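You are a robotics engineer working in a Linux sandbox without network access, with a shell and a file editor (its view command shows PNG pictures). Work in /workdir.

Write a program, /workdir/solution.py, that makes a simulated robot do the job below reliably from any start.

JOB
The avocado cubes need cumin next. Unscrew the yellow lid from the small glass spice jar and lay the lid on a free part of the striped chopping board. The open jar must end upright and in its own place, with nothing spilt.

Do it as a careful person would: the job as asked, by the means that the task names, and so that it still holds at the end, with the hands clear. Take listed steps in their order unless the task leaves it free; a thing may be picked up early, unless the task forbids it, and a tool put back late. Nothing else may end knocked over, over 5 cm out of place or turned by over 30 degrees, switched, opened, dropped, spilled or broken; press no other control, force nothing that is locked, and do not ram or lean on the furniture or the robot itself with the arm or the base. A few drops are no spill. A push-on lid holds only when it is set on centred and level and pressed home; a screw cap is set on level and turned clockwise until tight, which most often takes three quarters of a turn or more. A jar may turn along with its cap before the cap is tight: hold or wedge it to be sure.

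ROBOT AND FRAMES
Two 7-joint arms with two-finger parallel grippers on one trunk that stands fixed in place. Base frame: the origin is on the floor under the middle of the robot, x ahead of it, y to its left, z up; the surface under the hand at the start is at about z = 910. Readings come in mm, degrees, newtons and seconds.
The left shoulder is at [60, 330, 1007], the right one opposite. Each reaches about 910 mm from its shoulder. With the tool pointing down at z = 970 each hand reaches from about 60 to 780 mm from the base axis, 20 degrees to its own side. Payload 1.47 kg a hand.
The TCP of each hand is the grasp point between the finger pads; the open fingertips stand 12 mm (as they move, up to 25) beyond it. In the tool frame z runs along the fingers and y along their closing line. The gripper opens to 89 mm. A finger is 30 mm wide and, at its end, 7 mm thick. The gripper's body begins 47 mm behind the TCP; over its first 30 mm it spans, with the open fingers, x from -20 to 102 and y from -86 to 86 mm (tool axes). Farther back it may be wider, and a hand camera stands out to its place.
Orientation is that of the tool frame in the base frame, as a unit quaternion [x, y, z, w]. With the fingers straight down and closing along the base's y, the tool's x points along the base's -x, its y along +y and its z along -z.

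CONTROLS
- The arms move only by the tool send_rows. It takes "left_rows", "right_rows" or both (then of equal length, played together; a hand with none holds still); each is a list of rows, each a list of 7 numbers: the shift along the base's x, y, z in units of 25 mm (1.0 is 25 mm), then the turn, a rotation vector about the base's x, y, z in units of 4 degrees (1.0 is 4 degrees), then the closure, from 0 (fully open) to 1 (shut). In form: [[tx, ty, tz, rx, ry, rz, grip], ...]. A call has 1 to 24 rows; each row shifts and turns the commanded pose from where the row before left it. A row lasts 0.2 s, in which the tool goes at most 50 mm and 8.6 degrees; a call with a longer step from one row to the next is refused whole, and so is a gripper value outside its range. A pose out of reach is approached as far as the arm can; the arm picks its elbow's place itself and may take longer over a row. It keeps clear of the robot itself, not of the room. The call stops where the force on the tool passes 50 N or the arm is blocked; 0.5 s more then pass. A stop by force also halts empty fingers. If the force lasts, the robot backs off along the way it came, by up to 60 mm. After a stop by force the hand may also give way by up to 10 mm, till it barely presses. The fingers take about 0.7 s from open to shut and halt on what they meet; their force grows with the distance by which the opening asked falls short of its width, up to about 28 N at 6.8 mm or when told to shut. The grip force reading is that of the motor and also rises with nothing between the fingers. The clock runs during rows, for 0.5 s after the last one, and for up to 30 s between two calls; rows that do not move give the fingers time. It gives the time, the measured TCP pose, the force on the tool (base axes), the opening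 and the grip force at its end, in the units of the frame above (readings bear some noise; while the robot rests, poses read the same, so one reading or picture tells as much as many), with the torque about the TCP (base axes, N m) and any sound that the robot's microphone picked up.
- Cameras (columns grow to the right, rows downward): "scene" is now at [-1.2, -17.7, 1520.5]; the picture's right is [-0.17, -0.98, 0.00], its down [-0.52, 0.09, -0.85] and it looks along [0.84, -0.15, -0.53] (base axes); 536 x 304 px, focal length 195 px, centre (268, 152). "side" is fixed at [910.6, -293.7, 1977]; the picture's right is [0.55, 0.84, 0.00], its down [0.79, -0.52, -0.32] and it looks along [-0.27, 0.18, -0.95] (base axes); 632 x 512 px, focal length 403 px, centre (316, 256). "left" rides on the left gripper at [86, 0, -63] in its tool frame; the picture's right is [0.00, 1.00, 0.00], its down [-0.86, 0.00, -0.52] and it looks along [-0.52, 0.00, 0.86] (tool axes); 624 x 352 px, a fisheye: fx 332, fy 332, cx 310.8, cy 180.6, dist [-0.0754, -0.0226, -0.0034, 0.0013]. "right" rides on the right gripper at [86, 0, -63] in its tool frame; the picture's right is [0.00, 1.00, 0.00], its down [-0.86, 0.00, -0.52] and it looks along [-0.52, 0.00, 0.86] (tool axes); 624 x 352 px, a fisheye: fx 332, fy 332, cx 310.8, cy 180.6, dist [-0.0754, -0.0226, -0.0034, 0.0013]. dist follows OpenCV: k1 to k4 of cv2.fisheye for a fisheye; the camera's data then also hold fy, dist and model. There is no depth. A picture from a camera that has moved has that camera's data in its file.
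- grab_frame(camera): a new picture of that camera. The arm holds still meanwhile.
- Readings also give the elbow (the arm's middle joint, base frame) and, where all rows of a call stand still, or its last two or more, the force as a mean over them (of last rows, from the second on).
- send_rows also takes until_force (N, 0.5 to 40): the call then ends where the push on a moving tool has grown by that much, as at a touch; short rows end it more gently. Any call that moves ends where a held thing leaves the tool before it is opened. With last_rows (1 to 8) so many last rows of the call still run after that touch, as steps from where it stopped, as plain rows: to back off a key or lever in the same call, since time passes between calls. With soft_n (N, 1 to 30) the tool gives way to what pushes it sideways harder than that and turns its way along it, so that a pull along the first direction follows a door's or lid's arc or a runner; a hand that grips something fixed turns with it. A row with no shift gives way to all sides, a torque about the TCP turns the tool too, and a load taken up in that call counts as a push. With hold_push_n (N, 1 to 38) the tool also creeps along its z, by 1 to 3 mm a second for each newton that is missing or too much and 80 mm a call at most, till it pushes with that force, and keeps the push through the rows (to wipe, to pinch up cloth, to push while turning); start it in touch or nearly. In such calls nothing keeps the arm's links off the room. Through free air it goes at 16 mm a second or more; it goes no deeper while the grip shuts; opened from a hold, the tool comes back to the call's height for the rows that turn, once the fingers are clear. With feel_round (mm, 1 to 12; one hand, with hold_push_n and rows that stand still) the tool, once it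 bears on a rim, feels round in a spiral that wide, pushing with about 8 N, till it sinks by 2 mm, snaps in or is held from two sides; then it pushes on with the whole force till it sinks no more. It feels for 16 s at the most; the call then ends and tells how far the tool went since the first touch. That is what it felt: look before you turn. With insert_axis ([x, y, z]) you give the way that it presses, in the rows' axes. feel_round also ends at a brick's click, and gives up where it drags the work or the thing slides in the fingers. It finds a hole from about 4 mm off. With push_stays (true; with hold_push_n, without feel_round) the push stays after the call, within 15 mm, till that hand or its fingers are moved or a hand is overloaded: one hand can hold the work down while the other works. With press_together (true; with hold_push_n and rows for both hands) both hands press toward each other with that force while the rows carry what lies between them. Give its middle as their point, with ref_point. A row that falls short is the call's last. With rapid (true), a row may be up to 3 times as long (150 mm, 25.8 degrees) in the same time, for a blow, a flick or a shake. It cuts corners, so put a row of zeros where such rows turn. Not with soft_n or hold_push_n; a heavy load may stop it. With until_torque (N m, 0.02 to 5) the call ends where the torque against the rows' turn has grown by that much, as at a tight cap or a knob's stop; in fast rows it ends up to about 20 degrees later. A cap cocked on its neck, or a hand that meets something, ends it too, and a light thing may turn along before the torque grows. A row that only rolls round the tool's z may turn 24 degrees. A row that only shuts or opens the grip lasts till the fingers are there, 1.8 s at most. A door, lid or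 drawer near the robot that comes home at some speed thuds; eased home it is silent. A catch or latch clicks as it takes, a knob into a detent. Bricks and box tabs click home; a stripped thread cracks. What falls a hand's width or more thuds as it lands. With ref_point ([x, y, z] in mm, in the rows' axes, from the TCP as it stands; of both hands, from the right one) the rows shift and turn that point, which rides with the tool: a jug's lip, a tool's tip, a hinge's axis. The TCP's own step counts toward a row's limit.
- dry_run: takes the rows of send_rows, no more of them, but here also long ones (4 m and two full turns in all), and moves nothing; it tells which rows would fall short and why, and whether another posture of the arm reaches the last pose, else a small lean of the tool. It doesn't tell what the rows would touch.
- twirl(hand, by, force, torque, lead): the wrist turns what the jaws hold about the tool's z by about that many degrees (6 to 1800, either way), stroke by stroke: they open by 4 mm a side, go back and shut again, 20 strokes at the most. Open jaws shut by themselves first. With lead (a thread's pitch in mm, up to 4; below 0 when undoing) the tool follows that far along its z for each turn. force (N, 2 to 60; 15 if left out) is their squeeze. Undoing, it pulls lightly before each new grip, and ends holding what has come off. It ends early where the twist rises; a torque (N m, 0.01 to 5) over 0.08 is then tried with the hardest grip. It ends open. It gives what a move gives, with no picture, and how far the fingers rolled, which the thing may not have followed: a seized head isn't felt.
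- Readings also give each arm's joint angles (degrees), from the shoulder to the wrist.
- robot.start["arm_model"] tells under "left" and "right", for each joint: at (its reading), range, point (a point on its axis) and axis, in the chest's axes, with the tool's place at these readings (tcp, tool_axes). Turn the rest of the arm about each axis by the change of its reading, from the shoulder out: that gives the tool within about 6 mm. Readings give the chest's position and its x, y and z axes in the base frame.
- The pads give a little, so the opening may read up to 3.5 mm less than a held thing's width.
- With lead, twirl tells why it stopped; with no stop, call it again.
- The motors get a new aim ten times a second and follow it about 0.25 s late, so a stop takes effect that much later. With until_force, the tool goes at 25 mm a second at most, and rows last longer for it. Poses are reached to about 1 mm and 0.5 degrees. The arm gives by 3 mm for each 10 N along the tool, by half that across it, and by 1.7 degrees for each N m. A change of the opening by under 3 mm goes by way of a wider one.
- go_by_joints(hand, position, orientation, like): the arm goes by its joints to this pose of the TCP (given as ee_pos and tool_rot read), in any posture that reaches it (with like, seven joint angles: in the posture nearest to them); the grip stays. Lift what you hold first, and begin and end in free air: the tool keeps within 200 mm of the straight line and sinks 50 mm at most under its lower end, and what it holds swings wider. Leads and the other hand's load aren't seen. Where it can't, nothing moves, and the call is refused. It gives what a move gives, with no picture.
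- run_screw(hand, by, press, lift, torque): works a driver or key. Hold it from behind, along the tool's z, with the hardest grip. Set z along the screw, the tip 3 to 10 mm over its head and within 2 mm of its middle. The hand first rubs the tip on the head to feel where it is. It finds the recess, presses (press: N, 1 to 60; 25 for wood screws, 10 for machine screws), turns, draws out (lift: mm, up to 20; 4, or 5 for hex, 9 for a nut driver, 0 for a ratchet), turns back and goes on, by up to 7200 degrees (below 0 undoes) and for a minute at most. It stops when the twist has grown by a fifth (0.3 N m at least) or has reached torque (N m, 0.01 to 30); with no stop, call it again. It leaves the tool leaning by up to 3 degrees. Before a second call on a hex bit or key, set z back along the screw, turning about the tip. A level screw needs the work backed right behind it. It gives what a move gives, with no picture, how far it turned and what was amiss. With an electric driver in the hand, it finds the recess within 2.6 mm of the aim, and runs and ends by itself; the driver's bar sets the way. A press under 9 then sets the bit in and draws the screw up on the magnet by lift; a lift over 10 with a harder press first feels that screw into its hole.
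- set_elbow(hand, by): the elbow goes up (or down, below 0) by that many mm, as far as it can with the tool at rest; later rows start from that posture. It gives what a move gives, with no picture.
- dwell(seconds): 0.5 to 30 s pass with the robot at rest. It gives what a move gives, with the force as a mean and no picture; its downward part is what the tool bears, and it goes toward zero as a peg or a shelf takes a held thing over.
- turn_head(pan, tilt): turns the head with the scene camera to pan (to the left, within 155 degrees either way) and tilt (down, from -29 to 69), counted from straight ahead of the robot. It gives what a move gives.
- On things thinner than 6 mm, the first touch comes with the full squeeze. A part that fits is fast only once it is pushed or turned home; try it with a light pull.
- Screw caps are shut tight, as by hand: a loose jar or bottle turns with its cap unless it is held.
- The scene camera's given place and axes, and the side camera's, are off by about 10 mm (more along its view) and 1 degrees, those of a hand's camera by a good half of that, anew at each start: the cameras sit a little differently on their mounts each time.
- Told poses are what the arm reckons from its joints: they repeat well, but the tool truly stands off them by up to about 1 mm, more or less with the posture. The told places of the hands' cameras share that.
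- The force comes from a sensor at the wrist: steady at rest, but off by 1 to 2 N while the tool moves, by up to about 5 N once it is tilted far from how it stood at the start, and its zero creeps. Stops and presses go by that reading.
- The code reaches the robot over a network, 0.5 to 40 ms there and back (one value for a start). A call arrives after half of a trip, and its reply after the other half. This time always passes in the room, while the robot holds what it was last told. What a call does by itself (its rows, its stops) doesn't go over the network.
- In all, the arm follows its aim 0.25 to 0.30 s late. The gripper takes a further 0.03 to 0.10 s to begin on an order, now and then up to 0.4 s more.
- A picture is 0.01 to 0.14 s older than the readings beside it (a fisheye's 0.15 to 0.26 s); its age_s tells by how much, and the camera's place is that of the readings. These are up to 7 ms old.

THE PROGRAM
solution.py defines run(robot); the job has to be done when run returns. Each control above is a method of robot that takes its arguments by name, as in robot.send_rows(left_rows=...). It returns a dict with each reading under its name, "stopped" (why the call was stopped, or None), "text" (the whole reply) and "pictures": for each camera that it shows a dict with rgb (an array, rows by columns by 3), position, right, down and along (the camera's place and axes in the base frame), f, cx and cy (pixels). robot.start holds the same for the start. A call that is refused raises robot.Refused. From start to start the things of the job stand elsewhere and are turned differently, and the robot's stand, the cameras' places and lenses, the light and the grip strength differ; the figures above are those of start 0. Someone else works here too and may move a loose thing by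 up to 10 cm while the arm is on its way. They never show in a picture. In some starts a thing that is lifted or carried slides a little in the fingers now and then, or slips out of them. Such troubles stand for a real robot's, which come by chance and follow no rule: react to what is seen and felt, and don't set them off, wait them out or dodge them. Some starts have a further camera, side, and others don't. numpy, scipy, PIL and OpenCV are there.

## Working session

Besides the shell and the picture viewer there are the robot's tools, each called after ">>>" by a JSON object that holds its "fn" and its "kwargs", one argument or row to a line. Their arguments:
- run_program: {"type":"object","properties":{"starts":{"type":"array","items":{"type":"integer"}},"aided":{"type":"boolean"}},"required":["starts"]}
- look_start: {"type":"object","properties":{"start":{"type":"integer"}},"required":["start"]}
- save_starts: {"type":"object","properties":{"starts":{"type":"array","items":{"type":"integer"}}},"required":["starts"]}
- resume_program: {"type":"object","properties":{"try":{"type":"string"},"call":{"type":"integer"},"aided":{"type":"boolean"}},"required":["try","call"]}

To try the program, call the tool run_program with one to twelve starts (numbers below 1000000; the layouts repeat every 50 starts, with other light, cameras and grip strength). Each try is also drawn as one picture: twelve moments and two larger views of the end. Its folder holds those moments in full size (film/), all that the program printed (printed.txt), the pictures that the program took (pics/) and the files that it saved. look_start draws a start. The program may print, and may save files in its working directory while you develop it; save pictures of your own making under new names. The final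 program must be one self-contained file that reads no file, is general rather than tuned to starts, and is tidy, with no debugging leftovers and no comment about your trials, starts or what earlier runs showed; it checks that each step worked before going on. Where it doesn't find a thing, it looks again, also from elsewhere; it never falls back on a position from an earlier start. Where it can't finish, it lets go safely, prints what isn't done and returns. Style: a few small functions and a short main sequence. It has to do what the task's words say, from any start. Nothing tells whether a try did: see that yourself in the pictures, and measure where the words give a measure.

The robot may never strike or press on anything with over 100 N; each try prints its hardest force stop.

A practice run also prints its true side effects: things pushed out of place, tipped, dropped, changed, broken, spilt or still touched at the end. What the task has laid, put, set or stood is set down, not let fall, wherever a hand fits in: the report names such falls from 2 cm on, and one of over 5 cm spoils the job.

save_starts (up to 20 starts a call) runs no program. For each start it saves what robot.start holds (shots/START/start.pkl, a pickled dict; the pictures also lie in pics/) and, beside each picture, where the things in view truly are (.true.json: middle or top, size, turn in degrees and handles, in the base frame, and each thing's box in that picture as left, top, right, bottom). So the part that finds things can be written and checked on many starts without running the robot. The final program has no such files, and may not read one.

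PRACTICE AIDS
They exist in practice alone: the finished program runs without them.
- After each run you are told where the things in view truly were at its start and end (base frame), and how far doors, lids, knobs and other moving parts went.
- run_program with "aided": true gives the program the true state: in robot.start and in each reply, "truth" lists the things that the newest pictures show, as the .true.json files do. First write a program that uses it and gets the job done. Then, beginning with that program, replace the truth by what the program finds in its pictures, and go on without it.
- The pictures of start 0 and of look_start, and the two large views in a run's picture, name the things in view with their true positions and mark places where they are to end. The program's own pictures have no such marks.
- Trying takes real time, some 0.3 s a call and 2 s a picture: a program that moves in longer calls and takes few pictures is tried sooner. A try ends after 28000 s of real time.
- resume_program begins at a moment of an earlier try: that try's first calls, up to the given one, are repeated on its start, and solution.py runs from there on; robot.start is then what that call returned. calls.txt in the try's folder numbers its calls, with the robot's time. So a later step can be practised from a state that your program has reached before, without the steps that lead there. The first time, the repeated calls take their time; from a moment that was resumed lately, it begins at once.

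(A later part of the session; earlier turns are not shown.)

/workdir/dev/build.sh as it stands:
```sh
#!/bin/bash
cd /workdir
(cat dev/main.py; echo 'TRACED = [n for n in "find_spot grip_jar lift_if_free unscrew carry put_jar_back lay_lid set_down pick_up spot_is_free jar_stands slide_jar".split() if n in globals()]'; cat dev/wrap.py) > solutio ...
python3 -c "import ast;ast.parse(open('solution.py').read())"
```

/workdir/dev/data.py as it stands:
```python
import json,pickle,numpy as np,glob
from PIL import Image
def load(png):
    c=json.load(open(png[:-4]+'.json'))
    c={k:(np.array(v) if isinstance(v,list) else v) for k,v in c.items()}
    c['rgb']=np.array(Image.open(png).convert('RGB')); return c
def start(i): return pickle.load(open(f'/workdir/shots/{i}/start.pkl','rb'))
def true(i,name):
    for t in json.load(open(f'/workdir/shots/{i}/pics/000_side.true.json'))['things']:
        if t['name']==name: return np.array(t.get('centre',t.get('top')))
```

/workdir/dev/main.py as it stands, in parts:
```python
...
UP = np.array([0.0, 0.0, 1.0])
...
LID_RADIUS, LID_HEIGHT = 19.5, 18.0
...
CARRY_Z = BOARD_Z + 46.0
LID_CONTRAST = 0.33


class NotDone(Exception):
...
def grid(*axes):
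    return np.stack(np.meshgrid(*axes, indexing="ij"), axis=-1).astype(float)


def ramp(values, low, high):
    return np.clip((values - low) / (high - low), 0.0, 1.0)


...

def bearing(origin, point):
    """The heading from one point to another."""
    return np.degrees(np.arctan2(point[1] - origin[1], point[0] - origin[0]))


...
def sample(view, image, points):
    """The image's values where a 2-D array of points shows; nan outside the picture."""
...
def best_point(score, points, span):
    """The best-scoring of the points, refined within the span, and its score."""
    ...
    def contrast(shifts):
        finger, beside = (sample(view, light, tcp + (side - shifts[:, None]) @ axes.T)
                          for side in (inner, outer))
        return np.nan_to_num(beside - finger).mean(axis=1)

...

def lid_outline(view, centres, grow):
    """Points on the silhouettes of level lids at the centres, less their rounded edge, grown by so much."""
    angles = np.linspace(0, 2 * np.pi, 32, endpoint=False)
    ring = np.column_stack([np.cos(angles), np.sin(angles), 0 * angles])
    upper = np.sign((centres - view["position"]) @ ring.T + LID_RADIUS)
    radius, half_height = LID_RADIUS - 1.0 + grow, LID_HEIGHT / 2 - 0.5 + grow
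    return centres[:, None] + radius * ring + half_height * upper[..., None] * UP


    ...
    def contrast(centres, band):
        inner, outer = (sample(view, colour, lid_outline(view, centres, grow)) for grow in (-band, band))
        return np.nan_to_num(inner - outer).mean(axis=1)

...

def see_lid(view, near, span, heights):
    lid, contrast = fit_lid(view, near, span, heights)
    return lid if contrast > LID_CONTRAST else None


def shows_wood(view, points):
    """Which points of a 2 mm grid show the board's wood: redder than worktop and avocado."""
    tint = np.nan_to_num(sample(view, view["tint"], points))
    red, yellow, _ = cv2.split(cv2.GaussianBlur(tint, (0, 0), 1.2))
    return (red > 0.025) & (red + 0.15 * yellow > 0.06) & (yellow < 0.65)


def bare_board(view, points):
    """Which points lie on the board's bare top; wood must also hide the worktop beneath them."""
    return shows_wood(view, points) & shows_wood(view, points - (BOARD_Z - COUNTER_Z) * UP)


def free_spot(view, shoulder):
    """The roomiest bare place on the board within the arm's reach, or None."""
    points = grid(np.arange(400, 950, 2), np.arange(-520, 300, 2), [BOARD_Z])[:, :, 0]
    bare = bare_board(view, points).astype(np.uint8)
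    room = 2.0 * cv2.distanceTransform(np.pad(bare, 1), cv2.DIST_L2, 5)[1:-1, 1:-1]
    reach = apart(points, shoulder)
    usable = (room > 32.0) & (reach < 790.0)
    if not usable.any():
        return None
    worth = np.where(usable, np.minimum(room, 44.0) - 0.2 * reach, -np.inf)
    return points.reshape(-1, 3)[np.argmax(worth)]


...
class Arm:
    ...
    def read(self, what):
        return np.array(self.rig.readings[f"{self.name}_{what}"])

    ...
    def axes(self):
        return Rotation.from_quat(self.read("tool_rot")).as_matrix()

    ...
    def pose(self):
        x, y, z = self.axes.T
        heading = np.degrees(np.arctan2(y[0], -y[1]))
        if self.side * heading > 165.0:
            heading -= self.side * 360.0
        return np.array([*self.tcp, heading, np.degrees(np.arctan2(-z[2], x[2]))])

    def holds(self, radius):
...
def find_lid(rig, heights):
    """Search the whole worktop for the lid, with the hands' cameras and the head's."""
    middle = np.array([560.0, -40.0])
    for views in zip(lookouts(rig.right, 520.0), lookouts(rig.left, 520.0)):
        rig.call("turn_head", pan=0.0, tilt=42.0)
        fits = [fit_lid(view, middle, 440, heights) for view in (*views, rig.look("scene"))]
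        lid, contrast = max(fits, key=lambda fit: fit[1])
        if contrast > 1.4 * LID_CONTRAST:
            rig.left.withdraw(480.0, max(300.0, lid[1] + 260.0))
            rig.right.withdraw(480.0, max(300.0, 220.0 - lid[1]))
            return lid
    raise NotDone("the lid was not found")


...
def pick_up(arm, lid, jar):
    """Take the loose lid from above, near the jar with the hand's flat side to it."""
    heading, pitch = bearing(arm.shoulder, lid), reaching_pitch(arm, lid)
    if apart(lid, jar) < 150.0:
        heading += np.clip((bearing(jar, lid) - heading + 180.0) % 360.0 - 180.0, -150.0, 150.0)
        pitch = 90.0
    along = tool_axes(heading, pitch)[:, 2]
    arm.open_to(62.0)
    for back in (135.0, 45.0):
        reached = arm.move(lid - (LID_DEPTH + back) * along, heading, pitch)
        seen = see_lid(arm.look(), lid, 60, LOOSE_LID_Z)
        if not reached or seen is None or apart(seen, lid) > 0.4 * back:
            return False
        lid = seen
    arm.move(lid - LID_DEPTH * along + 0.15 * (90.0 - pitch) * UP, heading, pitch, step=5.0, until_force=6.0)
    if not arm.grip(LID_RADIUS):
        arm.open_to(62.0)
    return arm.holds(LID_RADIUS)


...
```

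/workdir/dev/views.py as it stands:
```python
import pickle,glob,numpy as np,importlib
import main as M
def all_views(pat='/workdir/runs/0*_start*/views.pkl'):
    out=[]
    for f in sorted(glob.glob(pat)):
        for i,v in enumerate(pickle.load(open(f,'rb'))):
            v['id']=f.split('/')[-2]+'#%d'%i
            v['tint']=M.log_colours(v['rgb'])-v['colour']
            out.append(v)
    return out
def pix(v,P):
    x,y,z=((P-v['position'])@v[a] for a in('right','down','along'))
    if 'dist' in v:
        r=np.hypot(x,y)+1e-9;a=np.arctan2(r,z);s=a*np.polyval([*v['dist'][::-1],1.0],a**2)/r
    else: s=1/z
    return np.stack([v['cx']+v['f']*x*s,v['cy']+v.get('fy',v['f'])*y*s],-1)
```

```bash
cd /workdir/dev && python3 - <<'E'
from data import *
np.set_printoptions(precision=0,suppress=True,linewidth=200)
for i in range(20):
    S=start(i)
    print(i,*[f"{np.array(S[h+'_ee_pos'])} {np.array(S[h+'_tool_rot']).round(1).tolist()} {np.array(S[h+'_joint angles'])}" for h in('left','right')])
E
cd ..; head -12 runs/014_start13/calls.txt; python3 - <<'E'
import pickle,cv2,numpy as np
a=pickle.load(open('runs/014_start8/views.pkl','rb'))[4]['rgb'];b=pickle.load(open('runs/014_start11/views.pkl','rb'))[4]['rgb']
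from PIL import Image
import glob
f=sorted(glob.glob('runs/014_start13/film/*'))
c=[np.array(Image.open(x).convert('RGB').resize((624,352))) for x in f[:2]]
Image.fromarray(np.vstack([np.hstack([a,b]),np.hstack(c)])).save('v/a.png')
E
```

```text
0 [ 339.  196. 1259.] [0.0, 1.0, 0.0, -0.0] [  77.  -26.  -31.   86.  -14.  116. -138.] [ 370. -126. 1183.] [0.0, 1.0, 0.0, 0.0] [  61.  -18.  -21.   98.   -6.   99. -140.]
1 [ 355.  164. 1235.] [0.0, 1.0, 0.0, 0.0] [  53.  -19.  -16.   90.   -6.  108. -145.] [ 372. -124. 1157.] [0.0, 1.0, 0.0, 0.0] [  59.  -19.  -20.  103.   -6.   94. -140.]
2 [ 370.  129. 1244.] [0.0, 1.0, 0.0, 0.0] [  54.  -12.  -17.   82.   -4.  109. -144.] [ 353. -169. 1210.] [0.0, 1.0, 0.0, -0.0] [  68.  -24.  -26.   97.  -11.  105. -139.]
3 [ 334.  206. 1153.] [0.0, 1.0, 0.0, 0.0] [  67.  -37.  -26.  114.  -16.  100. -136.] [ 385.  -71. 1153.] [0.0, 1.0, 0.0, 0.0] [  39.  -10.   -0.   97.   -0.   93. -141.]
4 [ 382.   89. 1160.] [0.0, 1.0, 0.0, 0.0] [  44.  -12.   -6.   98.   -1.   94. -142.] [ 302. -250. 1172.] [0.0, 1.0, 0.0, 0.0] [  66.  -45.  -24.  115.  -17.  107. -137.]
5 [ 372.  122. 1171.] [-0.0, 1.0, 0.0, -0.0] [  47.  -17.  -11.  100.   -3.   96. -143.] [ 354. -167. 1236.] [0.0, 1.0, -0.0, 0.0] [  69.  -21.  -27.   90.  -10.  109. -140.]
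6 [ 318.   40. 1157.] [0.0, 1.0, 0.0, 0.0] [  40.  -15.    6.  101.    2.   94. -133.] [ 287. -266. 1246.] [0.0, 1.0, 0.0, 0.0] [  65.  -40.  -22.   98.  -16.  118. -139.]
7 [ 364.  146. 1228.] [0.0, 1.0, 0.0, 0.0] [  71.  -19.  -29.   89.   -9.  107. -139.] [ 363. -146. 1203.] [0.0, 1.0, 0.0, -0.0] [  63.  -20.  -23.   95.   -8.  103. -140.]
8 [ 336.  202. 1154.] [0.0, 1.0, 0.0, -0.0] [  58.  -34.  -21.  114.  -11.   98. -141.] [ 376. -107. 1226.] [0.0, 1.0, 0.0, 0.0] [  40.  -10.   -4.   84.   -1.  106. -144.]
9 [ 322.  223. 1205.] [0.0, 1.0, 0.0, 0.0] [  58.  -34.  -20.  105.  -12.  107. -143.] [ 309.  -83. 1259.] [0.0, 1.0, 0.0, -0.0] [  42.  -13.    2.   80.    0.  112. -136.]
10 [ 384.   76. 1181.] [0.0, 1.0, 0.0, 0.0] [  34.   -9.    4.   91.    0.   98. -142.] [ 338. -198. 1216.] [0.0, 1.0, 0.0, 0.0] [  66.  -29.  -25.   99.  -12.  108. -139.]
11 [ 338.  196. 1195.] [0.0, 1.0, 0.0, 0.0] [  68.  -32.  -26.  104.  -13.  105. -138.] [ 369. -131. 1205.] [0.0, 1.0, 0.0, 0.0] [  57.  -16.  -19.   93.   -5.  102. -142.]
12 [ 334.  205. 1202.] [0.0, 1.0, 0.0, 0.0] [  67.  -32.  -25.  103.  -14.  106. -138.] [ 372. -123. 1160.] [0.0, 1.0, 0.0, -0.0] [  59.  -19.  -19.  103.   -6.   95. -140.]
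13 [ 320.    5. 1250.] [0.0, 1.0, -0.0, 0.0] [  33.   -1.   18.   70.    0.  111. -129.] [ 396. -441. 1244.] [-0.0, 1.0, 0.0, 0.0] [-80. -22.  42.  84.  16. 112. 146.]
14 [ 339.  197. 1234.] [0.0, 1.0, -0.0, 0.0] [  64.  -26.  -24.   94.  -11.  110. -141.] [ 383.  -80. 1210.] [0.0, 1.0, 0.0, -0.0] [  33.   -7.    4.   84.    0.  103. -143.]
15 [ 372.  124. 1164.] [-0.0, 1.0, 0.0, 0.0] [  56.  -18.  -17.  102.   -5.   96. -141.] [ 370. -129. 1206.] [0.0, 1.0, 0.0, 0.0] [  59.  -16.  -20.   92.   -6.  103. -141.]
16 [ 341.  192. 1190.] [0.0, 1.0, 0.0, 0.0] [  75.  -33.  -30.  104.  -16.  105. -134.] [ 379. -101. 1184.] [0.0, 1.0, 0.0, -0.0] [  49.  -12.  -11.   94.   -2.   98. -142.]
17 [ 352.  173. 1254.] [0.0, 1.0, 0.0, 0.0] [  47.  -17.  -13.   85.   -4.  112. -147.] [ 357. -162. 1203.] [0.0, 1.0, 0.0, -0.0] [  66.  -23.  -25.   98.  -10.  104. -140.]
18 [ 319.   30. 1145.] [0.0, 1.0, 0.0, 0.0] [  42.  -14.    6.  102.    1.   92. -132.] [ 297. -255. 1195.] [0.0, 1.0, 0.0, 0.0] [  64.  -43.  -22.  110.  -16.  110. -138.]
19 [ 322.  223. 1168.] [0.0, 1.0, 0.0, 0.0] [  58.  -37.  -20.  113.  -12.  102. -142.] [ 374. -115. 1214.] [0.0, 1.0, 0.0, 0.0] [  45.  -12.   -8.   88.   -2.  104. -144.]
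1 3.2 s send_rows
2 4.0 s send_rows
3 4.0 s grab_frame
4 4.9 s send_rows
5 4.9 s grab_frame
6 10.3 s send_rows
7 11.5 s send_rows
8 11.6 s grab_frame
9 12.9 s turn_head
10 13.0 s grab_frame
11 14.7 s send_rows
12 15.5 s send_rows
```

View /workdir/v/a.png

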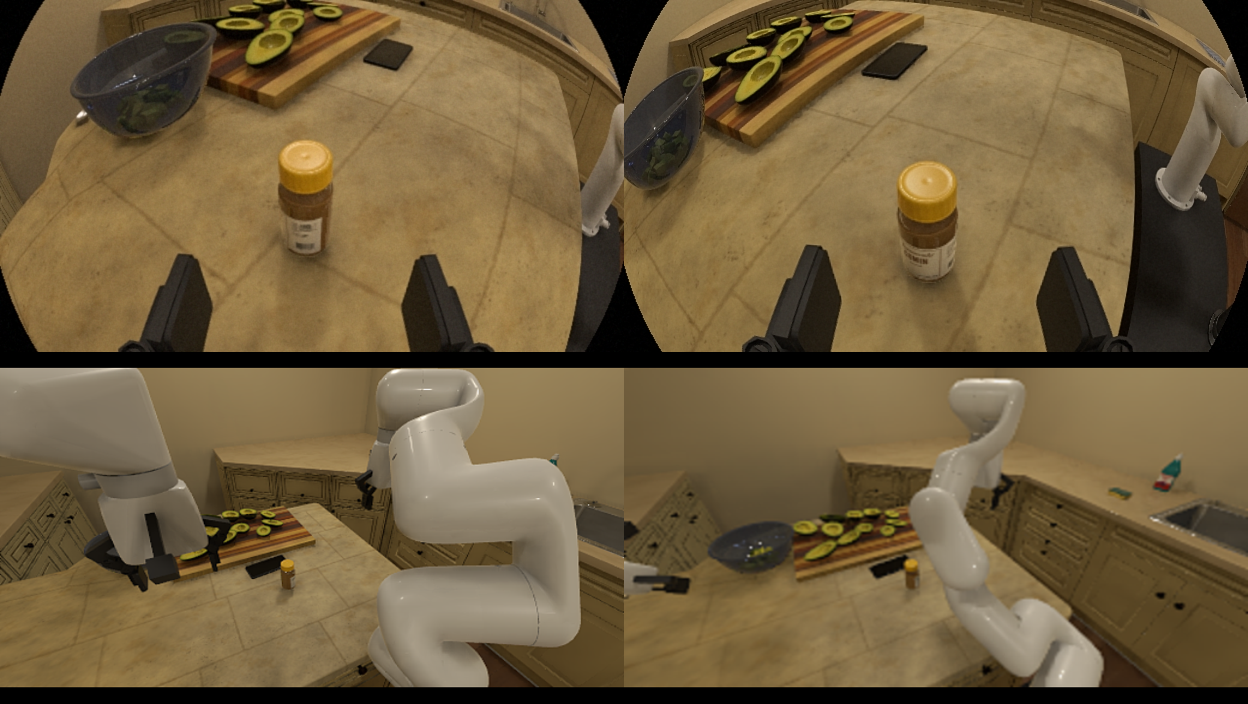

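```bash
cd /workdir/dev && cat > t13.py <<'E'
from views import *
import cv2
np.set_printoptions(precision=2,suppress=True,linewidth=220)
V=[v for v in all_views() if v['lid'] and 'fits' in v]
rows=[]
for v in V:
    c=np.array(v['lid']['centre'],float)
    P=(c+M.grid(np.arange(-10,11,4),np.arange(-10,11,4),[9]))[:,:,0]
    t=np.nanmedian(M.sample(v,v['tint'],P).reshape(-1,3),0) if v['name']!='scene' else [np.nan]*3
    if t[1]==t[1] and t[2]>-1.0: rows.append((t[1],v['id'],v['name'],t,int(np.linalg.norm(c-v['position']))))
for r in sorted(rows,key=lambda r:r[0])[:34:2]: print(*r[1:])
from data import true
W=[];C=[]
for v in all_views():
    if v['name']=='scene': continue
    s=int(v['id'].split('start')[1].split('#')[0]); B=true(s,'chopping board')
    P=M.grid(np.arange(-143,-85,2),np.arange(-200,-100,2),[935])[:,:,0]+[B[0],B[1],0]
    t=M.sample(v,v['tint'],P).reshape(-1,3); W.append(t[t[:,0]==t[:,0]])
    P=M.grid(np.arange(300,560,6),np.arange(-400,-250,6),[910])[:,:,0]
    t=M.sample(v,v['tint'],P).reshape(-1,3); C.append(t[t[:,0]==t[:,0]])
W=np.vstack(W);C=np.vstack(C)
print('wood',np.percentile(W[W[:,0]>0.04][:,2],[50,90,99,99.9])); print('counter',np.percentile(C[C[:,2]>0.1],[50,90,99,99.9],axis=0).T)
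E
python3 t13.py 2>/dev/null
```

```text
009_start1#2 left [-0.01 -0.    0.28] 356
014_start1#2 left [0.   0.04 0.27] 368
014_start3#4 left [0.03 0.08 0.27] 221
014_start8#12 left [0.03 0.08 0.22] 235
014_start8#4 left [0.04 0.11 0.23] 235
014_start11#8 left [0.04 0.19 0.18] 211
014_start7#2 left [0.05 0.2  0.2 ] 299
009_start5#4 left [0.06 0.22 0.05] 220
009_start0#2 left [0.07 0.26 0.19] 312
014_start3#6 left [0.07 0.28 0.18] 78
009_start5#6 left [0.07 0.36 0.08] 71
014_start7#4 left [0.07 0.37 0.11] 222
014_start7#6 left [0.08 0.39 0.09] 68
014_start7#5 left [0.09 0.5  0.11] 124
010_start4#7 right [ 0.1   0.51 -0.04] 146
010_start8#21 right [0.09 0.52 0.19] 367
010_start9#24 right [ 0.1   0.55 -0.25] 651
wood [-0.4  -0.05  0.09  0.19]
counter [[-0.02 -0.01  0.11  0.12]
 [-0.06 -0.03  1.06  1.23]
 [ 0.13  0.18  0.21  0.24]]
```

```bash
cd /workdir && python3 - <<'E'
s=open('dev/main.py').read()
def rep(a,b):
    global s
    assert s.count(a)==1,a
    s=s.replace(a,b)
a=s.index("def lid_outline"); b=s.index("def see_lid")
s=s[:a]+'''def lid_contrast(view, colour, centres, margin):
    """How well the colour's edges fit level lids at the centres, from about 0 to 1."""
    angles = np.linspace(0, 2 * np.pi, 32, endpoint=False)
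    ring = np.column_stack([np.cos(angles), np.sin(angles), 0 * angles])
    facing = (centres - view["position"]) @ ring.T < -LID_RADIUS

    def step(level, across):
        edge = centres[:, None] + (LID_RADIUS - 1.0) * ring + (LID_HEIGHT / 2 - 0.5) * level
        inner, outer = (sample(view, colour, edge + side * margin * across) for side in (-1, 1))
        return np.nan_to_num(inner - outer)

    level = np.where(facing[..., None], -UP, UP)
    # Where glare whitens the top, the yellow ends at its near rim instead of its far one.
    return (step(level, ring + level) + facing * step(UP, UP - ring)).mean(axis=1)


def fit_lid(view, near, span, heights):
    """The middle of the most lid-like yellow shape within span of a point, and its contrast."""
    red, yellow, _ = cv2.split(view["tint"])
    colour = ramp(yellow, 0.15, 0.7) * ramp(red, 0.02, 0.09) * ramp(red, 0.4, 0.28)
    offsets = np.arange(-span, span + 1, 4)
    places = grid(near[0] + offsets, near[1] + offsets, heights).reshape(-1, 3)
    rough, _ = best_point(lambda centres: lid_contrast(view, colour, centres, 4.0), places, (4, 4, 0))
    margin = max(1.5, 2.4 * np.linalg.norm(rough - view["position"]) / view["f"])
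    return best_point(lambda centres: lid_contrast(view, colour, centres, margin), rough[None], (3, 3, 0))


'''+s[b:]
rep('''        x, y, z = self.axes.T
        heading = np.degrees(np.arctan2(y[0], -y[1]))
        if self.side * heading > 165.0:
            heading -= self.side * 360.0
        return np.array([*self.tcp, heading, np.degrees(np.arctan2(-z[2], x[2]))])
''','''        """The heading counts whole turns as the wrist is wound, so that turning back unwinds it."""
        x, y, z = self.axes.T
        wound = bearing(self.shoulder, self.tcp) + self.side * self.read("joint angles")[6]
        heading = wound + half_turn(np.degrees(np.arctan2(y[0], -y[1])) - wound)
        return np.array([*self.tcp, heading, np.degrees(np.arctan2(-z[2], x[2]))])
''')
rep('''def bearing(origin, point):''','''def half_turn(angle):
    """The same direction as an angle between -180 and 180."""
    return (angle + 180.0) % 360.0 - 180.0


def bearing(origin, point):''')
rep("np.clip((bearing(jar, lid) - heading + 180.0) % 360.0 - 180.0, -150.0, 150.0)","np.clip(half_turn(bearing(jar, lid) - heading), -150.0, 150.0)")
open('dev/main.py','w').write(s)
E
dev/build.sh; cd dev; cat > t14.py <<'E'
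from views import *
import sys
from multiprocessing import Pool
np.set_printoptions(precision=1,suppress=True,linewidth=220)
V=[v for v in all_views(*sys.argv[1:]) if v['lid'] and 'fits' in v and v['lid']['tilt']<20]
def kind(v):
    c=np.array(v['lid']['centre'],float); d=np.linalg.norm(c-v['position'])
    if c[2]>990: return 'top' if v['axes'][2,2]<-0.9 else ('near' if d<100 else 'mid' if d<165 else 'far')
    return 'board' if c[2]>935 else 'counter'
def one(i):
    v=V[i]; near,span,hs,_,_=v['fits'][0]; c=np.array(v['lid']['centre'],float)
    p,s=M.fit_lid(v,near,span,[1004] if hs[0]>990 else M.LOOSE_LID_Z)
    return span,p-c,s
if __name__=='__main__':
    seen=set(); I=[]
    for i,v in enumerate(V):
        key=(v['id'].split('#')[0],v['name'],tuple((np.array(v['lid']['centre'])/20).round()))
        if v['fits'][0][1]<100 or key not in seen: I.append(i)
        if v['fits'][0][1]>100: seen.add(key)
    R=Pool(2).map(one,I); res={};T=[];F=[]
    for i,(span,e,s) in zip(I,R):
        v=V[i]
        if span>100: (T if np.hypot(*e[:2])<50 else F).append((round(s,2),v['name'][0])); continue
        h=v['axes'][:,1]; f=np.array([-h[1],h[0],0]); res.setdefault(kind(v),[]).append([e@f,e@h,e[2],s*100])
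        if np.linalg.norm(e)>5 or s<0.55: print(v['id'],kind(v),e,round(s,2))
    for k,r in res.items(): print(k,len(r),'mean',np.mean(r,0),'sd',np.std(r,0),'min c',np.min(r,0)[3].round())
    print('true',sorted(T)[:10]); print('false',sorted(F)[-10:])
E
time python3 t14.py
```

```text
009_start0#15 board [ -3.5  -1.4 -15. ] 0.44
009_start1#21 board [ -5.6  -2.6 -15. ] 0.47
009_start1#26 board [ -5.6  -2.  -15. ] 0.45
009_start5#10 board [ -5.5   0.8 -15. ] 0.53
010_start10#10 board [ -7.5  -0.8 -15. ] 0.41
010_start2#4 far [ 2.6 -3.4  0. ] 0.54
010_start2#10 board [ -6.3   0.3 -15. ] 0.45
010_start3#17 counter [ 0.4  4.3 10. ] 0.71
010_start3#28 counter [ 1.4  4.5 10. ] 0.73
010_start6#10 board [ -2.9   0.5 -15. ] 0.59
010_start7#15 board [ -5.6   0.6 -15. ] 0.5
010_start8#20 board [ -7.5   1.9 -25. ] 0.39
010_start8#24 board [ -4.5  -2.1 -15. ] 0.44
010_start8#25 board [ -4.5  -1.1 -15. ] 0.54
010_start8#27 board [ -5.4  -0.2 -15. ] 0.44
010_start9#13 counter [ 4.   1.9 10. ] 0.74
010_start9#32 counter [ 5.6  2.6 10. ] 0.74
014_start1#9 board [ -5.   -0.5 -15. ] 0.58
014_start11#13 board [ -3.1  -0.1 -15. ] 0.49
014_start7#9 board [ -6.1   0.7 -15. ] 0.49
far 23 mean [ 0.9  0.2  0.  77.7] sd [ 1.3  1.3  0.  14.2] min c 54.0
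mid 17 mean [-0.4  0.4  0.  90.4] sd [1.2 1.  0.  8.7] min c 71.0
near 17 mean [ 0.5  0.8  0.  89.1] sd [ 1.   1.1  0.  17.4] min c 61.0
top 15 mean [ 1.6 -0.6 -1.  81. ] sd [ 1.5  0.9  0.4 12.4] min c 60.0
counter 34 mean [ 1.5  0.4  1.2 87.5] sd [1.5 1.8 3.2 6.7] min c 71.0
board 19 mean [ -3.9   0.3 -12.4  56.8] sd [ 2.9  1.2  6.8 17.8] min c 39.0
true [(0.42, 'l'), (0.42, 'r'), (0.47, 'r'), (0.53, 'r'), (0.54, 'l'), (0.55, 'r'), (0.55, 'r'), (0.6, 'r'), (0.61, 'r'), (0.64, 'r')]
false [(0.47, 'l'), (0.47, 'l'), (0.48, 'l'), (0.48, 'l'), (0.48, 'l'), (0.49, 'l'), (0.49, 'l'), (0.49, 'l'), (0.5, 'l'), (0.56, 's')]
real	0m33.291s
user	1m0.553s
sys	0m4.154s
```

```bash
cd /workdir && python3 - <<'E'
s=open('dev/main.py').read()
a=s.index("    offsets = np.arange(-span, span + 1, 4)"); b=s.index("def see_lid")
s=s[:a]+'''    offsets, fits = np.arange(-span, span + 1, 4), []
    for z in heights:
        places = grid(near[0] + offsets, near[1] + offsets, [z]).reshape(-1, 3)
        rough, _ = best_point(partial(lid_contrast, view, colour, 4.0), places, (4, 4, 0))
        margin = max(1.5, 2.4 * np.linalg.norm(rough - view["position"]) / view["f"])
        fits.append(best_point(partial(lid_contrast, view, colour, margin), rough[None], (3, 3, 0)))
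    return max(fits, key=lambda fit: fit[1])


'''+s[b:]
s=s.replace("def lid_contrast(view, colour, centres, margin):","def lid_contrast(view, colour, margin, centres):")
s=s.replace("import cv2\n","from functools import partial\n\nimport cv2\n")
open('dev/main.py','w').write(s)
E
cd dev; python3 t14.py; cat > t15.py <<'E'
from views import *
a=[];b=[];c=[]
for v in all_views():
    if 'fits' in v or v['name']=='scene' or v['tcp'][2]>1000: continue
    if v['axes'][2,2]>-0.5 and v['jar']: a.append(M.fit_lid(v,np.array(v['jar']['centre'],float),24,[1004])[1])
    elif v['axes'][2,2]<-0.5: b.append(M.fit_lid(v,v['tcp']+[85,0,0],30,[944])[1])
print(np.round(sorted(a),2)[-6:],np.round(sorted(b),2)[-6:])
E
python3 t15.py
```

```text
010_start2#4 far [ 2.6 -3.4  0. ] 0.54
far 23 mean [ 0.9  0.2  0.  77.7] sd [ 1.3  1.3  0.  14.2] min c 54.0
mid 17 mean [-0.4  0.4  0.  90.4] sd [1.2 1.  0.  8.7] min c 71.0
near 17 mean [ 0.5  0.8  0.  89.1] sd [ 1.   1.1  0.  17.4] min c 61.0
top 15 mean [ 1.6 -0.6 -1.  81. ] sd [ 1.5  0.9  0.4 12.4] min c 60.0
counter 34 mean [ 1.1  0.3  0.  89.2] sd [1.1 1.8 0.  4.2] min c 84.0
board 19 mean [ 1.5 -0.2  0.  88.4] sd [0.6 0.9 0.  5.2] min c 75.0
true [(0.42, 'l'), (0.42, 'r'), (0.47, 'r'), (0.53, 'r'), (0.54, 'l'), (0.54, 'l'), (0.55, 'r'), (0.55, 'r'), (0.64, 'r'), (0.64, 'r')]
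false [(0.46, 'l'), (0.47, 'l'), (0.47, 'l'), (0.48, 'l'), (0.48, 'l'), (0.49, 'l'), (0.49, 'l'), (0.5, 'l'), (0.5, 'l'), (0.56, 's')]
[0.12 0.12 0.13 0.15 0.15 0.16] [0.08 0.08 0.09 0.09 0.09 0.11]
```

```bash
cd /workdir/dev && cat > t10.py <<'E'
from views import *
import cv2,sys
from data import true
V=all_views(sys.argv[1])
tiles=[]
for v in V:
    if v['id'].endswith('#0'):
        B=true(int(v['id'].split('start')[1].split('#')[0])%50,'chopping board')
        P=M.grid(np.arange(640,950,2),np.arange(-560,-60,2),[935])[:,:,0]
        rgb=np.nan_to_num(M.sample(v,v['rgb'],P)); a=M.shows_wood(v,P); b=M.bare_board(v,P)
        im=rgb.copy(); im[a&~b]=(255,0,0); im[b]=0.6*im[b]+(0,0,100)
        im=cv2.resize(im,None,fx=1.8,fy=1.8)
        q=lambda p:(int((p[1]+560)*.9),int((p[0]-640)*.9))
        s=M.free_spot(v,np.array([60,-330,0])); cv2.circle(im,q(s),18,(255,255,255),1)
        if B is not None: cv2.rectangle(im,q(B-[150,210,0]),q(B+[150,210,0]),(0,255,0)); print(v['id'],s[:2]-B[:2]+[150,210])
        tiles.append(im[::-1,::-1].astype(np.uint8))
tiles=tiles[:6]
cv2.imwrite('../v/a.png',np.vstack([np.hstack(tiles[:3]),np.hstack(tiles[3:6])])[...,::-1])
E
python3 t10.py '/workdir/runs/014_start*/views.pkl'
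```

```text
014_start1#0 [ 29. 165.]
014_start11#0 [27. 65.]
014_start13#0 [23. 67.]
014_start3#0 [27. 63.]
014_start7#0 [ 29. 169.]
014_start8#0 [ 31. 165.]
```

View /workdir/v/a.png

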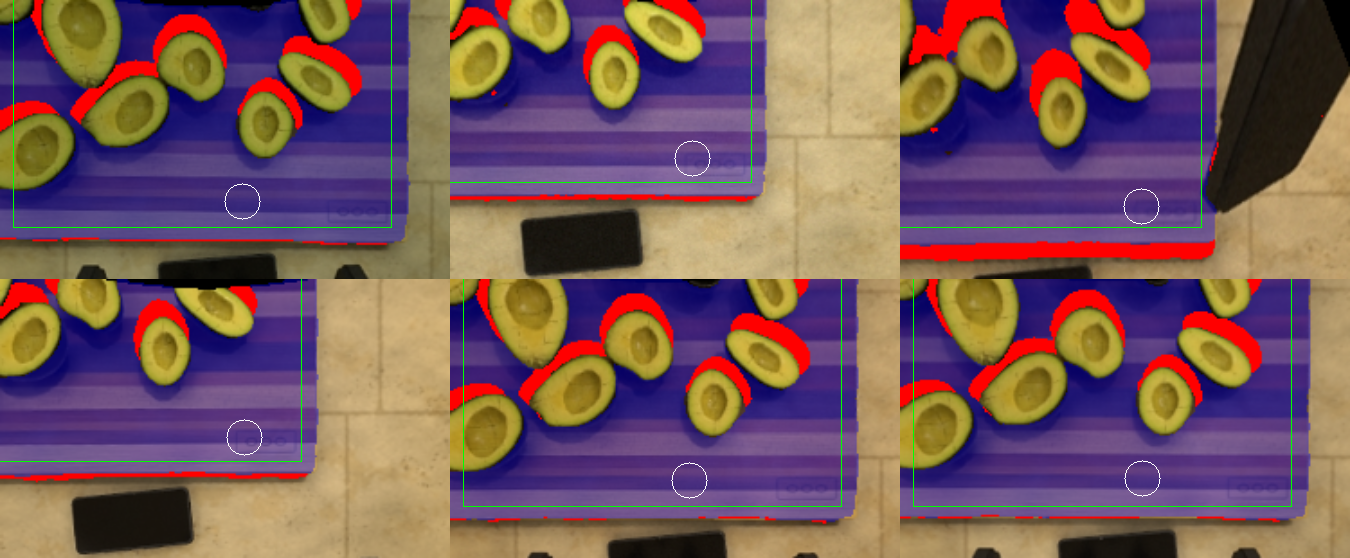

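```bash
cd /workdir && python3 - <<'E'
import json
for t in json.load(open('shots/1/pics/000_side.true.json'))['things']:
    if t['name']=='chopping board': print(t)
s=open('dev/main.py').read()
s=s.replace("np.minimum(room, 44.0) - 0.2 * reach","np.minimum(room, 55.0) - 0.2 * reach").replace("(room > 32.0)","(room > 38.0)")
s=s.replace("LID_CONTRAST = 0.33\n","NEAR_CONTRAST, FAR_CONTRAST = 0.35, 0.6     # what a lid must score close up, and in a search\n")
s=s.replace("contrast > 1.4 * LID_CONTRAST","contrast > FAR_CONTRAST").replace("contrast > LID_CONTRAST","contrast > NEAR_CONTRAST")
open('dev/main.py','w').write(s)
E
dev/build.sh; cd dev; python3 t10.py '/workdir/runs/014_start*/views.pkl'
```

```text
{'name': 'chopping board', 'top': [847.0, -285.0, 935.0], 'size': [420.0, 300.0], 'yaw': -90.0}
014_start1#0 [ 41. 193.]
014_start11#0 [39. 65.]
014_start13#0 [35. 65.]
014_start3#0 [39. 65.]
014_start7#0 [ 41. 193.]
014_start8#0 [ 43. 193.]
```

>>> {"fn": "run_program", "kwargs": {
  "starts": [8,13,12,14,15,16,17,18,19],
  "aided": true
}}

```text
start 8: the program ran to its end; ended at 115 s after 78 calls; force stops 0; side effects: none; picture: runs/015_start8/film.png
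truly, at the start (base frame, mm): jar of cumin middle [527.0, 135.0, 960.0], turned 118.0 degrees; chopping board top [847.0, -285.0, 935.0], turned -90.0 degrees; lid middle [527.0, 135.0, 1004.0], turned 118.0 degrees; potato masher middle [510.0, 520.0, 940.0], turned -90.0 degrees; third worktop cupboard drawer middle [435.0, 60.0, 761.0], slid to 0.0 (shut 0.0, open 340.0); black phone middle [628.0, -304.0, 914.0], turned -85.0 degrees
truly, at the end (base frame, mm): jar of cumin middle [528.0, 136.0, 960.0], turned 118.0 degrees; chopping board top [847.0, -285.0, 935.0], turned -90.0 degrees; black phone middle [628.0, -304.0, 914.0], turned -85.0 degrees; potato masher middle [510.0, 520.0, 940.0], turned -90.0 degrees; fork middle [590.0, 520.0, 921.0], turned -90.0 degrees; lid middle [739.0, -292.0, 944.0], turned 97.0 degrees; steel measuring spoon middle [645.0, 520.0, 919.0], turned -90.0 degrees; scored avocado cube middle [780.0, -341.0, 948.0], turned -177.0 degrees; scored avocado cube middle [781.0, -363.0, 952.0], turned -177.0 degrees; scored avocado cube middle [747.0, -130.0, 956.0], turned 103.0 degrees; scored avocado cube middle [788.0, -224.0, 956.0], turned 97.0 degrees; scored avocado cube middle [761.0, -148.0, 960.0], turned 103.0 degrees; scored avocado cube middle [800.0, -241.0, 959.0], turned 97.0 degrees; scored avocado cube middle [742.0, -109.0, 953.0], turned 103.0 degrees; scored avocado cube middle [802.0, -340.0, 947.0], turned -177.0 degrees; scored avocado cube middle [803.0, -363.0, 952.0], turned -177.0 degrees
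truly, parts that move: third worktop cupboard drawer slides from 0 (shut) to 340 (open) mm: 0 at the start, 0 to 0 on the way, 0 at the end
Done: the jar stands open and its lid lies on the board.

start 13: the program ran to its end; ended at 131 s after 84 calls; force stops 0; side effects: none; picture: runs/015_start13/film.png
truly, at the start (base frame, mm): jar of cumin middle [512.0, -232.0, 960.0], turned 37.0 degrees; chopping board top [847.0, -185.0, 935.0], turned -90.0 degrees; lid middle [512.0, -232.0, 1004.0], turned 37.0 degrees
truly, at the end (base frame, mm): jar of cumin middle [513.0, -232.0, 960.0], turned 38.0 degrees; chopping board top [847.0, -185.0, 935.0], turned -90.0 degrees; black phone middle [628.0, -204.0, 914.0], turned -85.0 degrees; lid middle [736.0, -332.0, 944.0], turned 102.0 degrees; scored avocado cube middle [781.0, -262.0, 952.0], turned -177.0 degrees; scored avocado cube middle [780.0, -241.0, 948.0], turned -177.0 degrees; scored avocado cube middle [803.0, -263.0, 952.0], turned -177.0 degrees; dab of avocado pulp middle [772.0, 174.0, 938.0], turned -90.0 degrees; small avocado half middle [800.0, -250.0, 950.0], turned -177.0 degrees; scored avocado cube middle [802.0, -240.0, 947.0], turned -177.0 degrees; potato masher middle [510.0, 620.0, 940.0], turned -90.0 degrees; fourth worktop cupboard drawer middle [435.0, -320.0, 761.0], slid to 0.0 (shut 0.0, open 340.0); scored avocado cube middle [822.0, -259.0, 953.0], turned -177.0 degrees; fork middle [590.0, 620.0, 921.0], turned -90.0 degrees; scored avocado cube middle [822.0, -239.0, 950.0], turned -177.0 degrees; avocado cube middle [805.0, 210.0, 940.0], turned -99.0 degrees
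truly, parts that move: fourth worktop cupboard drawer slides from 0 (shut) to 340 (open) mm: 0 at the start, 0 to 0 on the way, 0 at the end; third worktop cupboard drawer slides from 0 (shut) to 340 (open) mm: 0 at the start, 0 to 0 on the way, 0 at the end
Done: the jar stands open and its lid lies on the board.

start 12: the program ran to its end; ended at 116 s after 78 calls; force stops 0; side effects: none; picture: runs/015_start12/film.png
truly, at the start (base frame, mm): jar of cumin middle [554.0, 70.0, 960.0], turned -106.0 degrees; chopping board top [897.0, -185.0, 935.0], turned -90.0 degrees; lid middle [554.0, 70.0, 1004.0], turned -106.0 degrees; black phone middle [678.0, -204.0, 914.0], turned -85.0 degrees
truly, at the end (base frame, mm): jar of cumin middle [555.0, 70.0, 960.0], turned -106.0 degrees; chopping board top [897.0, -185.0, 935.0], turned -90.0 degrees; black phone middle [678.0, -204.0, 914.0], turned -85.0 degrees; lid middle [789.0, -332.0, 944.0], turned -125.0 degrees; fourth worktop cupboard drawer middle [485.0, -320.0, 761.0], slid to 0.0 (shut 0.0, open 340.0); potato masher middle [560.0, 620.0, 940.0], turned -90.0 degrees; scored avocado cube middle [831.0, -263.0, 952.0], turned -177.0 degrees; scored avocado cube middle [830.0, -241.0, 948.0], turned -177.0 degrees; fork middle [640.0, 620.0, 921.0], turned -90.0 degrees; third worktop cupboard drawer middle [485.0, 160.0, 761.0], slid to 0.0 (shut 0.0, open 340.0); dab of avocado pulp middle [822.0, 174.0, 938.0], turned -90.0 degrees; scored avocado cube middle [853.0, -263.0, 952.0], turned -177.0 degrees; small avocado half middle [850.0, -250.0, 950.0], turned -177.0 degrees; scored avocado cube middle [852.0, -240.0, 947.0], turned -177.0 degrees; scored avocado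 cube middle [872.0, -259.0, 953.0], turned -177.0 degrees; avocado cube middle [855.0, 210.0, 940.0], turned -99.0 degrees
truly, parts that move: fourth worktop cupboard drawer slides from 0 (shut) to 340 (open) mm: 0 at the start, 0 to 0 on the way, 0 at the end; third worktop cupboard drawer slides from 0 (shut) to 340 (open) mm: 0 at the start, 0 to 0 on the way, 0 at the end
Done: the jar stands open and its lid lies on the board.

start 14: the program ran to its end; ended at 128 s after 81 calls; force stops 0; side effects: none; picture: runs/015_start14/film.png
truly, at the start (base frame, mm): jar of cumin middle [651.0, 172.0, 960.0], turned -139.0 degrees; chopping board top [847.0, -235.0, 935.0], turned -90.0 degrees; lid middle [651.0, 172.0, 1004.0], turned -139.0 degrees; black phone middle [628.0, -254.0, 914.0], turned -85.0 degrees; scored avocado cube middle [742.0, -59.0, 953.0], turned 103.0 degrees; scored avocado cube middle [747.0, -80.0, 956.0], turned 103.0 degrees; scored avocado cube middle [744.0, -36.0, 951.0], turned 103.0 degrees
truly, at the end (base frame, mm): jar of cumin middle [652.0, 173.0, 960.0], turned -139.0 degrees; chopping board top [847.0, -235.0, 935.0], turned -90.0 degrees; black phone middle [628.0, -254.0, 914.0], turned -85.0 degrees; lid middle [734.0, -386.0, 944.0], turned -178.0 degrees; potato masher middle [510.0, 570.0, 940.0], turned -90.0 degrees; fork middle [590.0, 570.0, 921.0], turned -90.0 degrees; scored avocado cube middle [781.0, -313.0, 952.0], turned -177.0 degrees; scored avocado cube middle [780.0, -291.0, 948.0], turned -177.0 degrees; scored avocado cube middle [803.0, -313.0, 952.0], turned -177.0 degrees; small avocado half middle [800.0, -300.0, 950.0], turned -177.0 degrees; scored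 avocado cube middle [802.0, -290.0, 947.0], turned -177.0 degrees; steel measuring spoon middle [645.0, 570.0, 919.0], turned -90.0 degrees; scored avocado cube middle [788.0, -174.0, 956.0], turned 97.0 degrees; scored avocado cube middle [800.0, -191.0, 959.0], turned 97.0 degrees; scored avocado cube middle [822.0, -309.0, 953.0], turned -177.0 degrees; scored avocado cube middle [822.0, -289.0, 950.0], turned -177.0 degrees
truly, parts that move: third worktop cupboard drawer slides from 0 (shut) to 340 (open) mm: 0 at the start, 0 to 0 on the way, 0 at the end
Done: the jar stands open and its lid lies on the board.

start 15: the program ran to its end; ended at 112 s after 76 calls; force stops 0; side effects: none; picture: runs/015_start15/film.png
truly, at the start (base frame, mm): jar of cumin middle [455.0, 67.0, 960.0], turned 112.0 degrees; chopping board top [847.0, -285.0, 935.0], turned -90.0 degrees; lid middle [455.0, 67.0, 1004.0], turned 112.0 degrees; third worktop cupboard drawer middle [435.0, 60.0, 761.0], slid to 0.0 (shut 0.0, open 340.0); black phone middle [628.0, -304.0, 914.0], turned -85.0 degrees
truly, at the end (base frame, mm): jar of cumin middle [456.0, 68.0, 960.0], turned 112.0 degrees; chopping board top [847.0, -285.0, 935.0], turned -90.0 degrees; black phone middle [628.0, -304.0, 914.0], turned -85.0 degrees; potato masher middle [510.0, 520.0, 940.0], turned -90.0 degrees; fork middle [590.0, 520.0, 921.0], turned -90.0 degrees; lid middle [737.0, -290.0, 944.0], turned 104.0 degrees; steel measuring spoon middle [645.0, 520.0, 919.0], turned -90.0 degrees; scored avocado cube middle [780.0, -341.0, 948.0], turned -177.0 degrees; scored avocado cube middle [781.0, -363.0, 952.0], turned -177.0 degrees; scored avocado cube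 middle [747.0, -130.0, 956.0], turned 103.0 degrees; scored avocado cube middle [788.0, -224.0, 956.0], turned 97.0 degrees; scored avocado cube middle [761.0, -148.0, 960.0], turned 103.0 degrees; scored avocado cube middle [800.0, -241.0, 959.0], turned 97.0 degrees; scored avocado cube middle [742.0, -109.0, 953.0], turned 103.0 degrees; scored avocado cube middle [802.0, -340.0, 947.0], turned -177.0 degrees; scored avocado cube middle [803.0, -363.0, 952.0], turned -177.0 degrees
truly, parts that move: third worktop cupboard drawer slides from 0 (shut) to 340 (open) mm: 0 at the start, 0 to 0 on the way, 0 at the end
Done: the jar stands open and its lid lies on the board.

start 16: the program ran to its end; ended at 53 s after 35 calls; force stops 0; side effects: none; picture: runs/015_start16/film.png
truly, at the start (base frame, mm): jar of cumin middle [614.0, 123.0, 960.0], turned 90.0 degrees; chopping board top [847.0, -235.0, 935.0], turned -90.0 degrees; lid middle [614.0, 123.0, 1004.0], turned 90.0 degrees; black phone middle [628.0, -254.0, 914.0], turned -85.0 degrees; scored avocado cube middle [742.0, -59.0, 953.0], turned 103.0 degrees; scored avocado cube middle [747.0, -80.0, 956.0], turned 103.0 degrees; scored avocado cube middle [744.0, -36.0, 951.0], turned 103.0 degrees; scored avocado cube middle [761.0, -98.0, 960.0], turned 103.0 degrees; third worktop cupboard drawer middle [435.0, 110.0, 761.0], slid to 0.0 (shut 0.0, open 340.0)
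truly, at the end (base frame, mm): jar of cumin middle [588.0, 109.0, 960.0], turned 91.0 degrees; chopping board top [847.0, -235.0, 935.0], turned -90.0 degrees; lid middle [588.0, 109.0, 1004.0], turned 91.0 degrees; black phone middle [628.0, -254.0, 914.0], turned -85.0 degrees; potato masher middle [510.0, 570.0, 940.0], turned -90.0 degrees; fork middle [590.0, 570.0, 921.0], turned -90.0 degrees; scored avocado cube middle [781.0, -313.0, 952.0], turned -177.0 degrees; scored avocado cube middle [780.0, -291.0, 948.0], turned -177.0 degrees; scored avocado cube middle [803.0, -313.0, 952.0], turned -177.0 degrees; small avocado half middle [800.0, -300.0, 950.0], turned -177.0 degrees; scored avocado cube middle [802.0, -290.0, 947.0], turned -177.0 degrees; steel measuring spoon middle [645.0, 570.0, 919.0], turned -90.0 degrees; scored avocado cube middle [788.0, -174.0, 956.0], turned 97.0 degrees; scored avocado cube middle [800.0, -191.0, 959.0], turned 97.0 degrees; scored avocado cube middle [822.0, -309.0, 953.0], turned -177.0 degrees; scored avocado cube middle [822.0, -289.0, 950.0], turned -177.0 degrees
truly, parts that move: third worktop cupboard drawer slides from 0 (shut) to 340 (open) mm: 0 at the start, 0 to 0 on the way, 0 at the end
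Not done: the hands could not get at the jar and its lid.

start 17: the program ran to its end; ended at 112 s after 77 calls; force stops 0; side effects: none; picture: runs/015_start17/film.png
truly, at the start (base frame, mm): jar of cumin middle [386.0, 74.0, 960.0], turned 91.0 degrees; chopping board top [847.0, -235.0, 935.0], turned -90.0 degrees; lid middle [386.0, 74.0, 1004.0], turned 91.0 degrees; black phone middle [628.0, -254.0, 914.0], turned -85.0 degrees
truly, at the end (base frame, mm): jar of cumin middle [387.0, 74.0, 960.0], turned 91.0 degrees; chopping board top [847.0, -235.0, 935.0], turned -90.0 degrees; black phone middle [628.0, -254.0, 914.0], turned -85.0 degrees; lid middle [739.0, -371.0, 944.0], turned 71.0 degrees; potato masher middle [510.0, 570.0, 940.0], turned -90.0 degrees; fork middle [590.0, 570.0, 921.0], turned -90.0 degrees; scored avocado cube middle [781.0, -313.0, 952.0], turned -177.0 degrees; scored avocado cube middle [780.0, -291.0, 948.0], turned -177.0 degrees; scored avocado cube middle [803.0, -313.0, 952.0], turned -177.0 degrees; small avocado half middle [800.0, -300.0, 950.0], turned -177.0 degrees; scored avocado cube middle [802.0, -290.0, 947.0], turned -177.0 degrees; steel measuring spoon middle [645.0, 570.0, 919.0], turned -90.0 degrees; scored avocado cube middle [788.0, -174.0, 956.0], turned 97.0 degrees; scored avocado cube middle [800.0, -191.0, 959.0], turned 97.0 degrees; scored avocado cube middle [822.0, -309.0, 953.0], turned -177.0 degrees; scored avocado cube middle [822.0, -289.0, 950.0], turned -177.0 degrees
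truly, parts that move: third worktop cupboard drawer slides from 0 (shut) to 340 (open) mm: 0 at the start, 0 to 0 on the way, 0 at the end
Done: the jar stands open and its lid lies on the board.

start 18: the program ran to its end; ended at 112 s after 76 calls; force stops 0; side effects: none; picture: runs/015_start18/film.png
truly, at the start (base frame, mm): jar of cumin middle [433.0, -226.0, 960.0], turned 28.0 degrees; chopping board top [847.0, -235.0, 935.0], turned -90.0 degrees; lid middle [433.0, -226.0, 1004.0], turned 28.0 degrees; black phone middle [628.0, -254.0, 914.0], turned -85.0 degrees
truly, at the end (base frame, mm): jar of cumin middle [434.0, -226.0, 960.0], turned 26.0 degrees; chopping board top [847.0, -235.0, 935.0], turned -90.0 degrees; black phone middle [628.0, -254.0, 914.0], turned -85.0 degrees; lid middle [735.0, -376.0, 944.0], turned 46.0 degrees; potato masher middle [510.0, 570.0, 940.0], turned -90.0 degrees; fork middle [590.0, 570.0, 921.0], turned -90.0 degrees; scored avocado cube middle [781.0, -312.0, 952.0], turned -177.0 degrees; scored avocado cube middle [780.0, -291.0, 948.0], turned -177.0 degrees; scored avocado cube middle [803.0, -313.0, 952.0], turned -177.0 degrees; small avocado half middle [800.0, -300.0, 950.0], turned -177.0 degrees; scored avocado cube middle [802.0, -290.0, 947.0], turned -177.0 degrees; steel measuring spoon middle [645.0, 570.0, 919.0], turned -90.0 degrees; scored avocado cube middle [788.0, -174.0, 956.0], turned 97.0 degrees; scored avocado cube middle [801.0, -191.0, 959.0], turned 97.0 degrees; scored avocado cube middle [822.0, -309.0, 953.0], turned -177.0 degrees; scored avocado cube middle [822.0, -289.0, 950.0], turned -177.0 degrees
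truly, parts that move: fourth worktop cupboard drawer slides from 0 (shut) to 340 (open) mm: 0 at the start, 0 to 0 on the way, 0 at the end; third worktop cupboard drawer slides from 0 (shut) to 340 (open) mm: 0 at the start, 0 to 0 on the way, 0 at the end
Done: the jar stands open and its lid lies on the board.

start 19: the program ran to its end; ended at 120 s after 79 calls; force stops 0; side effects: none; picture: runs/015_start19/film.png
truly, at the start (base frame, mm): jar of cumin middle [582.0, 169.0, 960.0], turned -10.0 degrees; chopping board top [847.0, -235.0, 935.0], turned -90.0 degrees; lid middle [582.0, 169.0, 1004.0], turned -10.0 degrees; black phone middle [628.0, -254.0, 914.0], turned -85.0 degrees; third worktop cupboard drawer middle [435.0, 110.0, 761.0], slid to 0.0 (shut 0.0, open 340.0)
truly, at the end (base frame, mm): jar of cumin middle [580.0, 168.0, 960.0], turned -9.0 degrees; chopping board top [847.0, -235.0, 935.0], turned -90.0 degrees; black phone middle [628.0, -254.0, 914.0], turned -85.0 degrees; lid middle [737.0, -394.0, 944.0], turned -43.0 degrees; potato masher middle [510.0, 570.0, 940.0], turned -90.0 degrees; fork middle [590.0, 570.0, 921.0], turned -90.0 degrees; scored avocado cube middle [781.0, -313.0, 952.0], turned -177.0 degrees; scored avocado cube middle [780.0, -291.0, 948.0], turned -177.0 degrees; scored avocado cube middle [803.0, -313.0, 952.0], turned -177.0 degrees; small avocado half middle [800.0, -300.0, 950.0], turned -177.0 degrees; scored avocado cube middle [802.0, -290.0, 947.0], turned -177.0 degrees; steel measuring spoon middle [645.0, 570.0, 919.0], turned -90.0 degrees; scored avocado cube middle [788.0, -174.0, 956.0], turned 97.0 degrees; scored avocado cube middle [800.0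, -191.0, 959.0], turned 97.0 degrees; scored avocado cube middle [822.0, -309.0, 953.0], turned -177.0 degrees; scored avocado cube middle [822.0, -289.0, 950.0], turned -177.0 degrees
truly, parts that move: third worktop cupboard drawer slides from 0 (shut) to 340 (open) mm: 0 at the start, 0 to 0 on the way, 0 at the end
Done: the jar stands open and its lid lies on the board.
```

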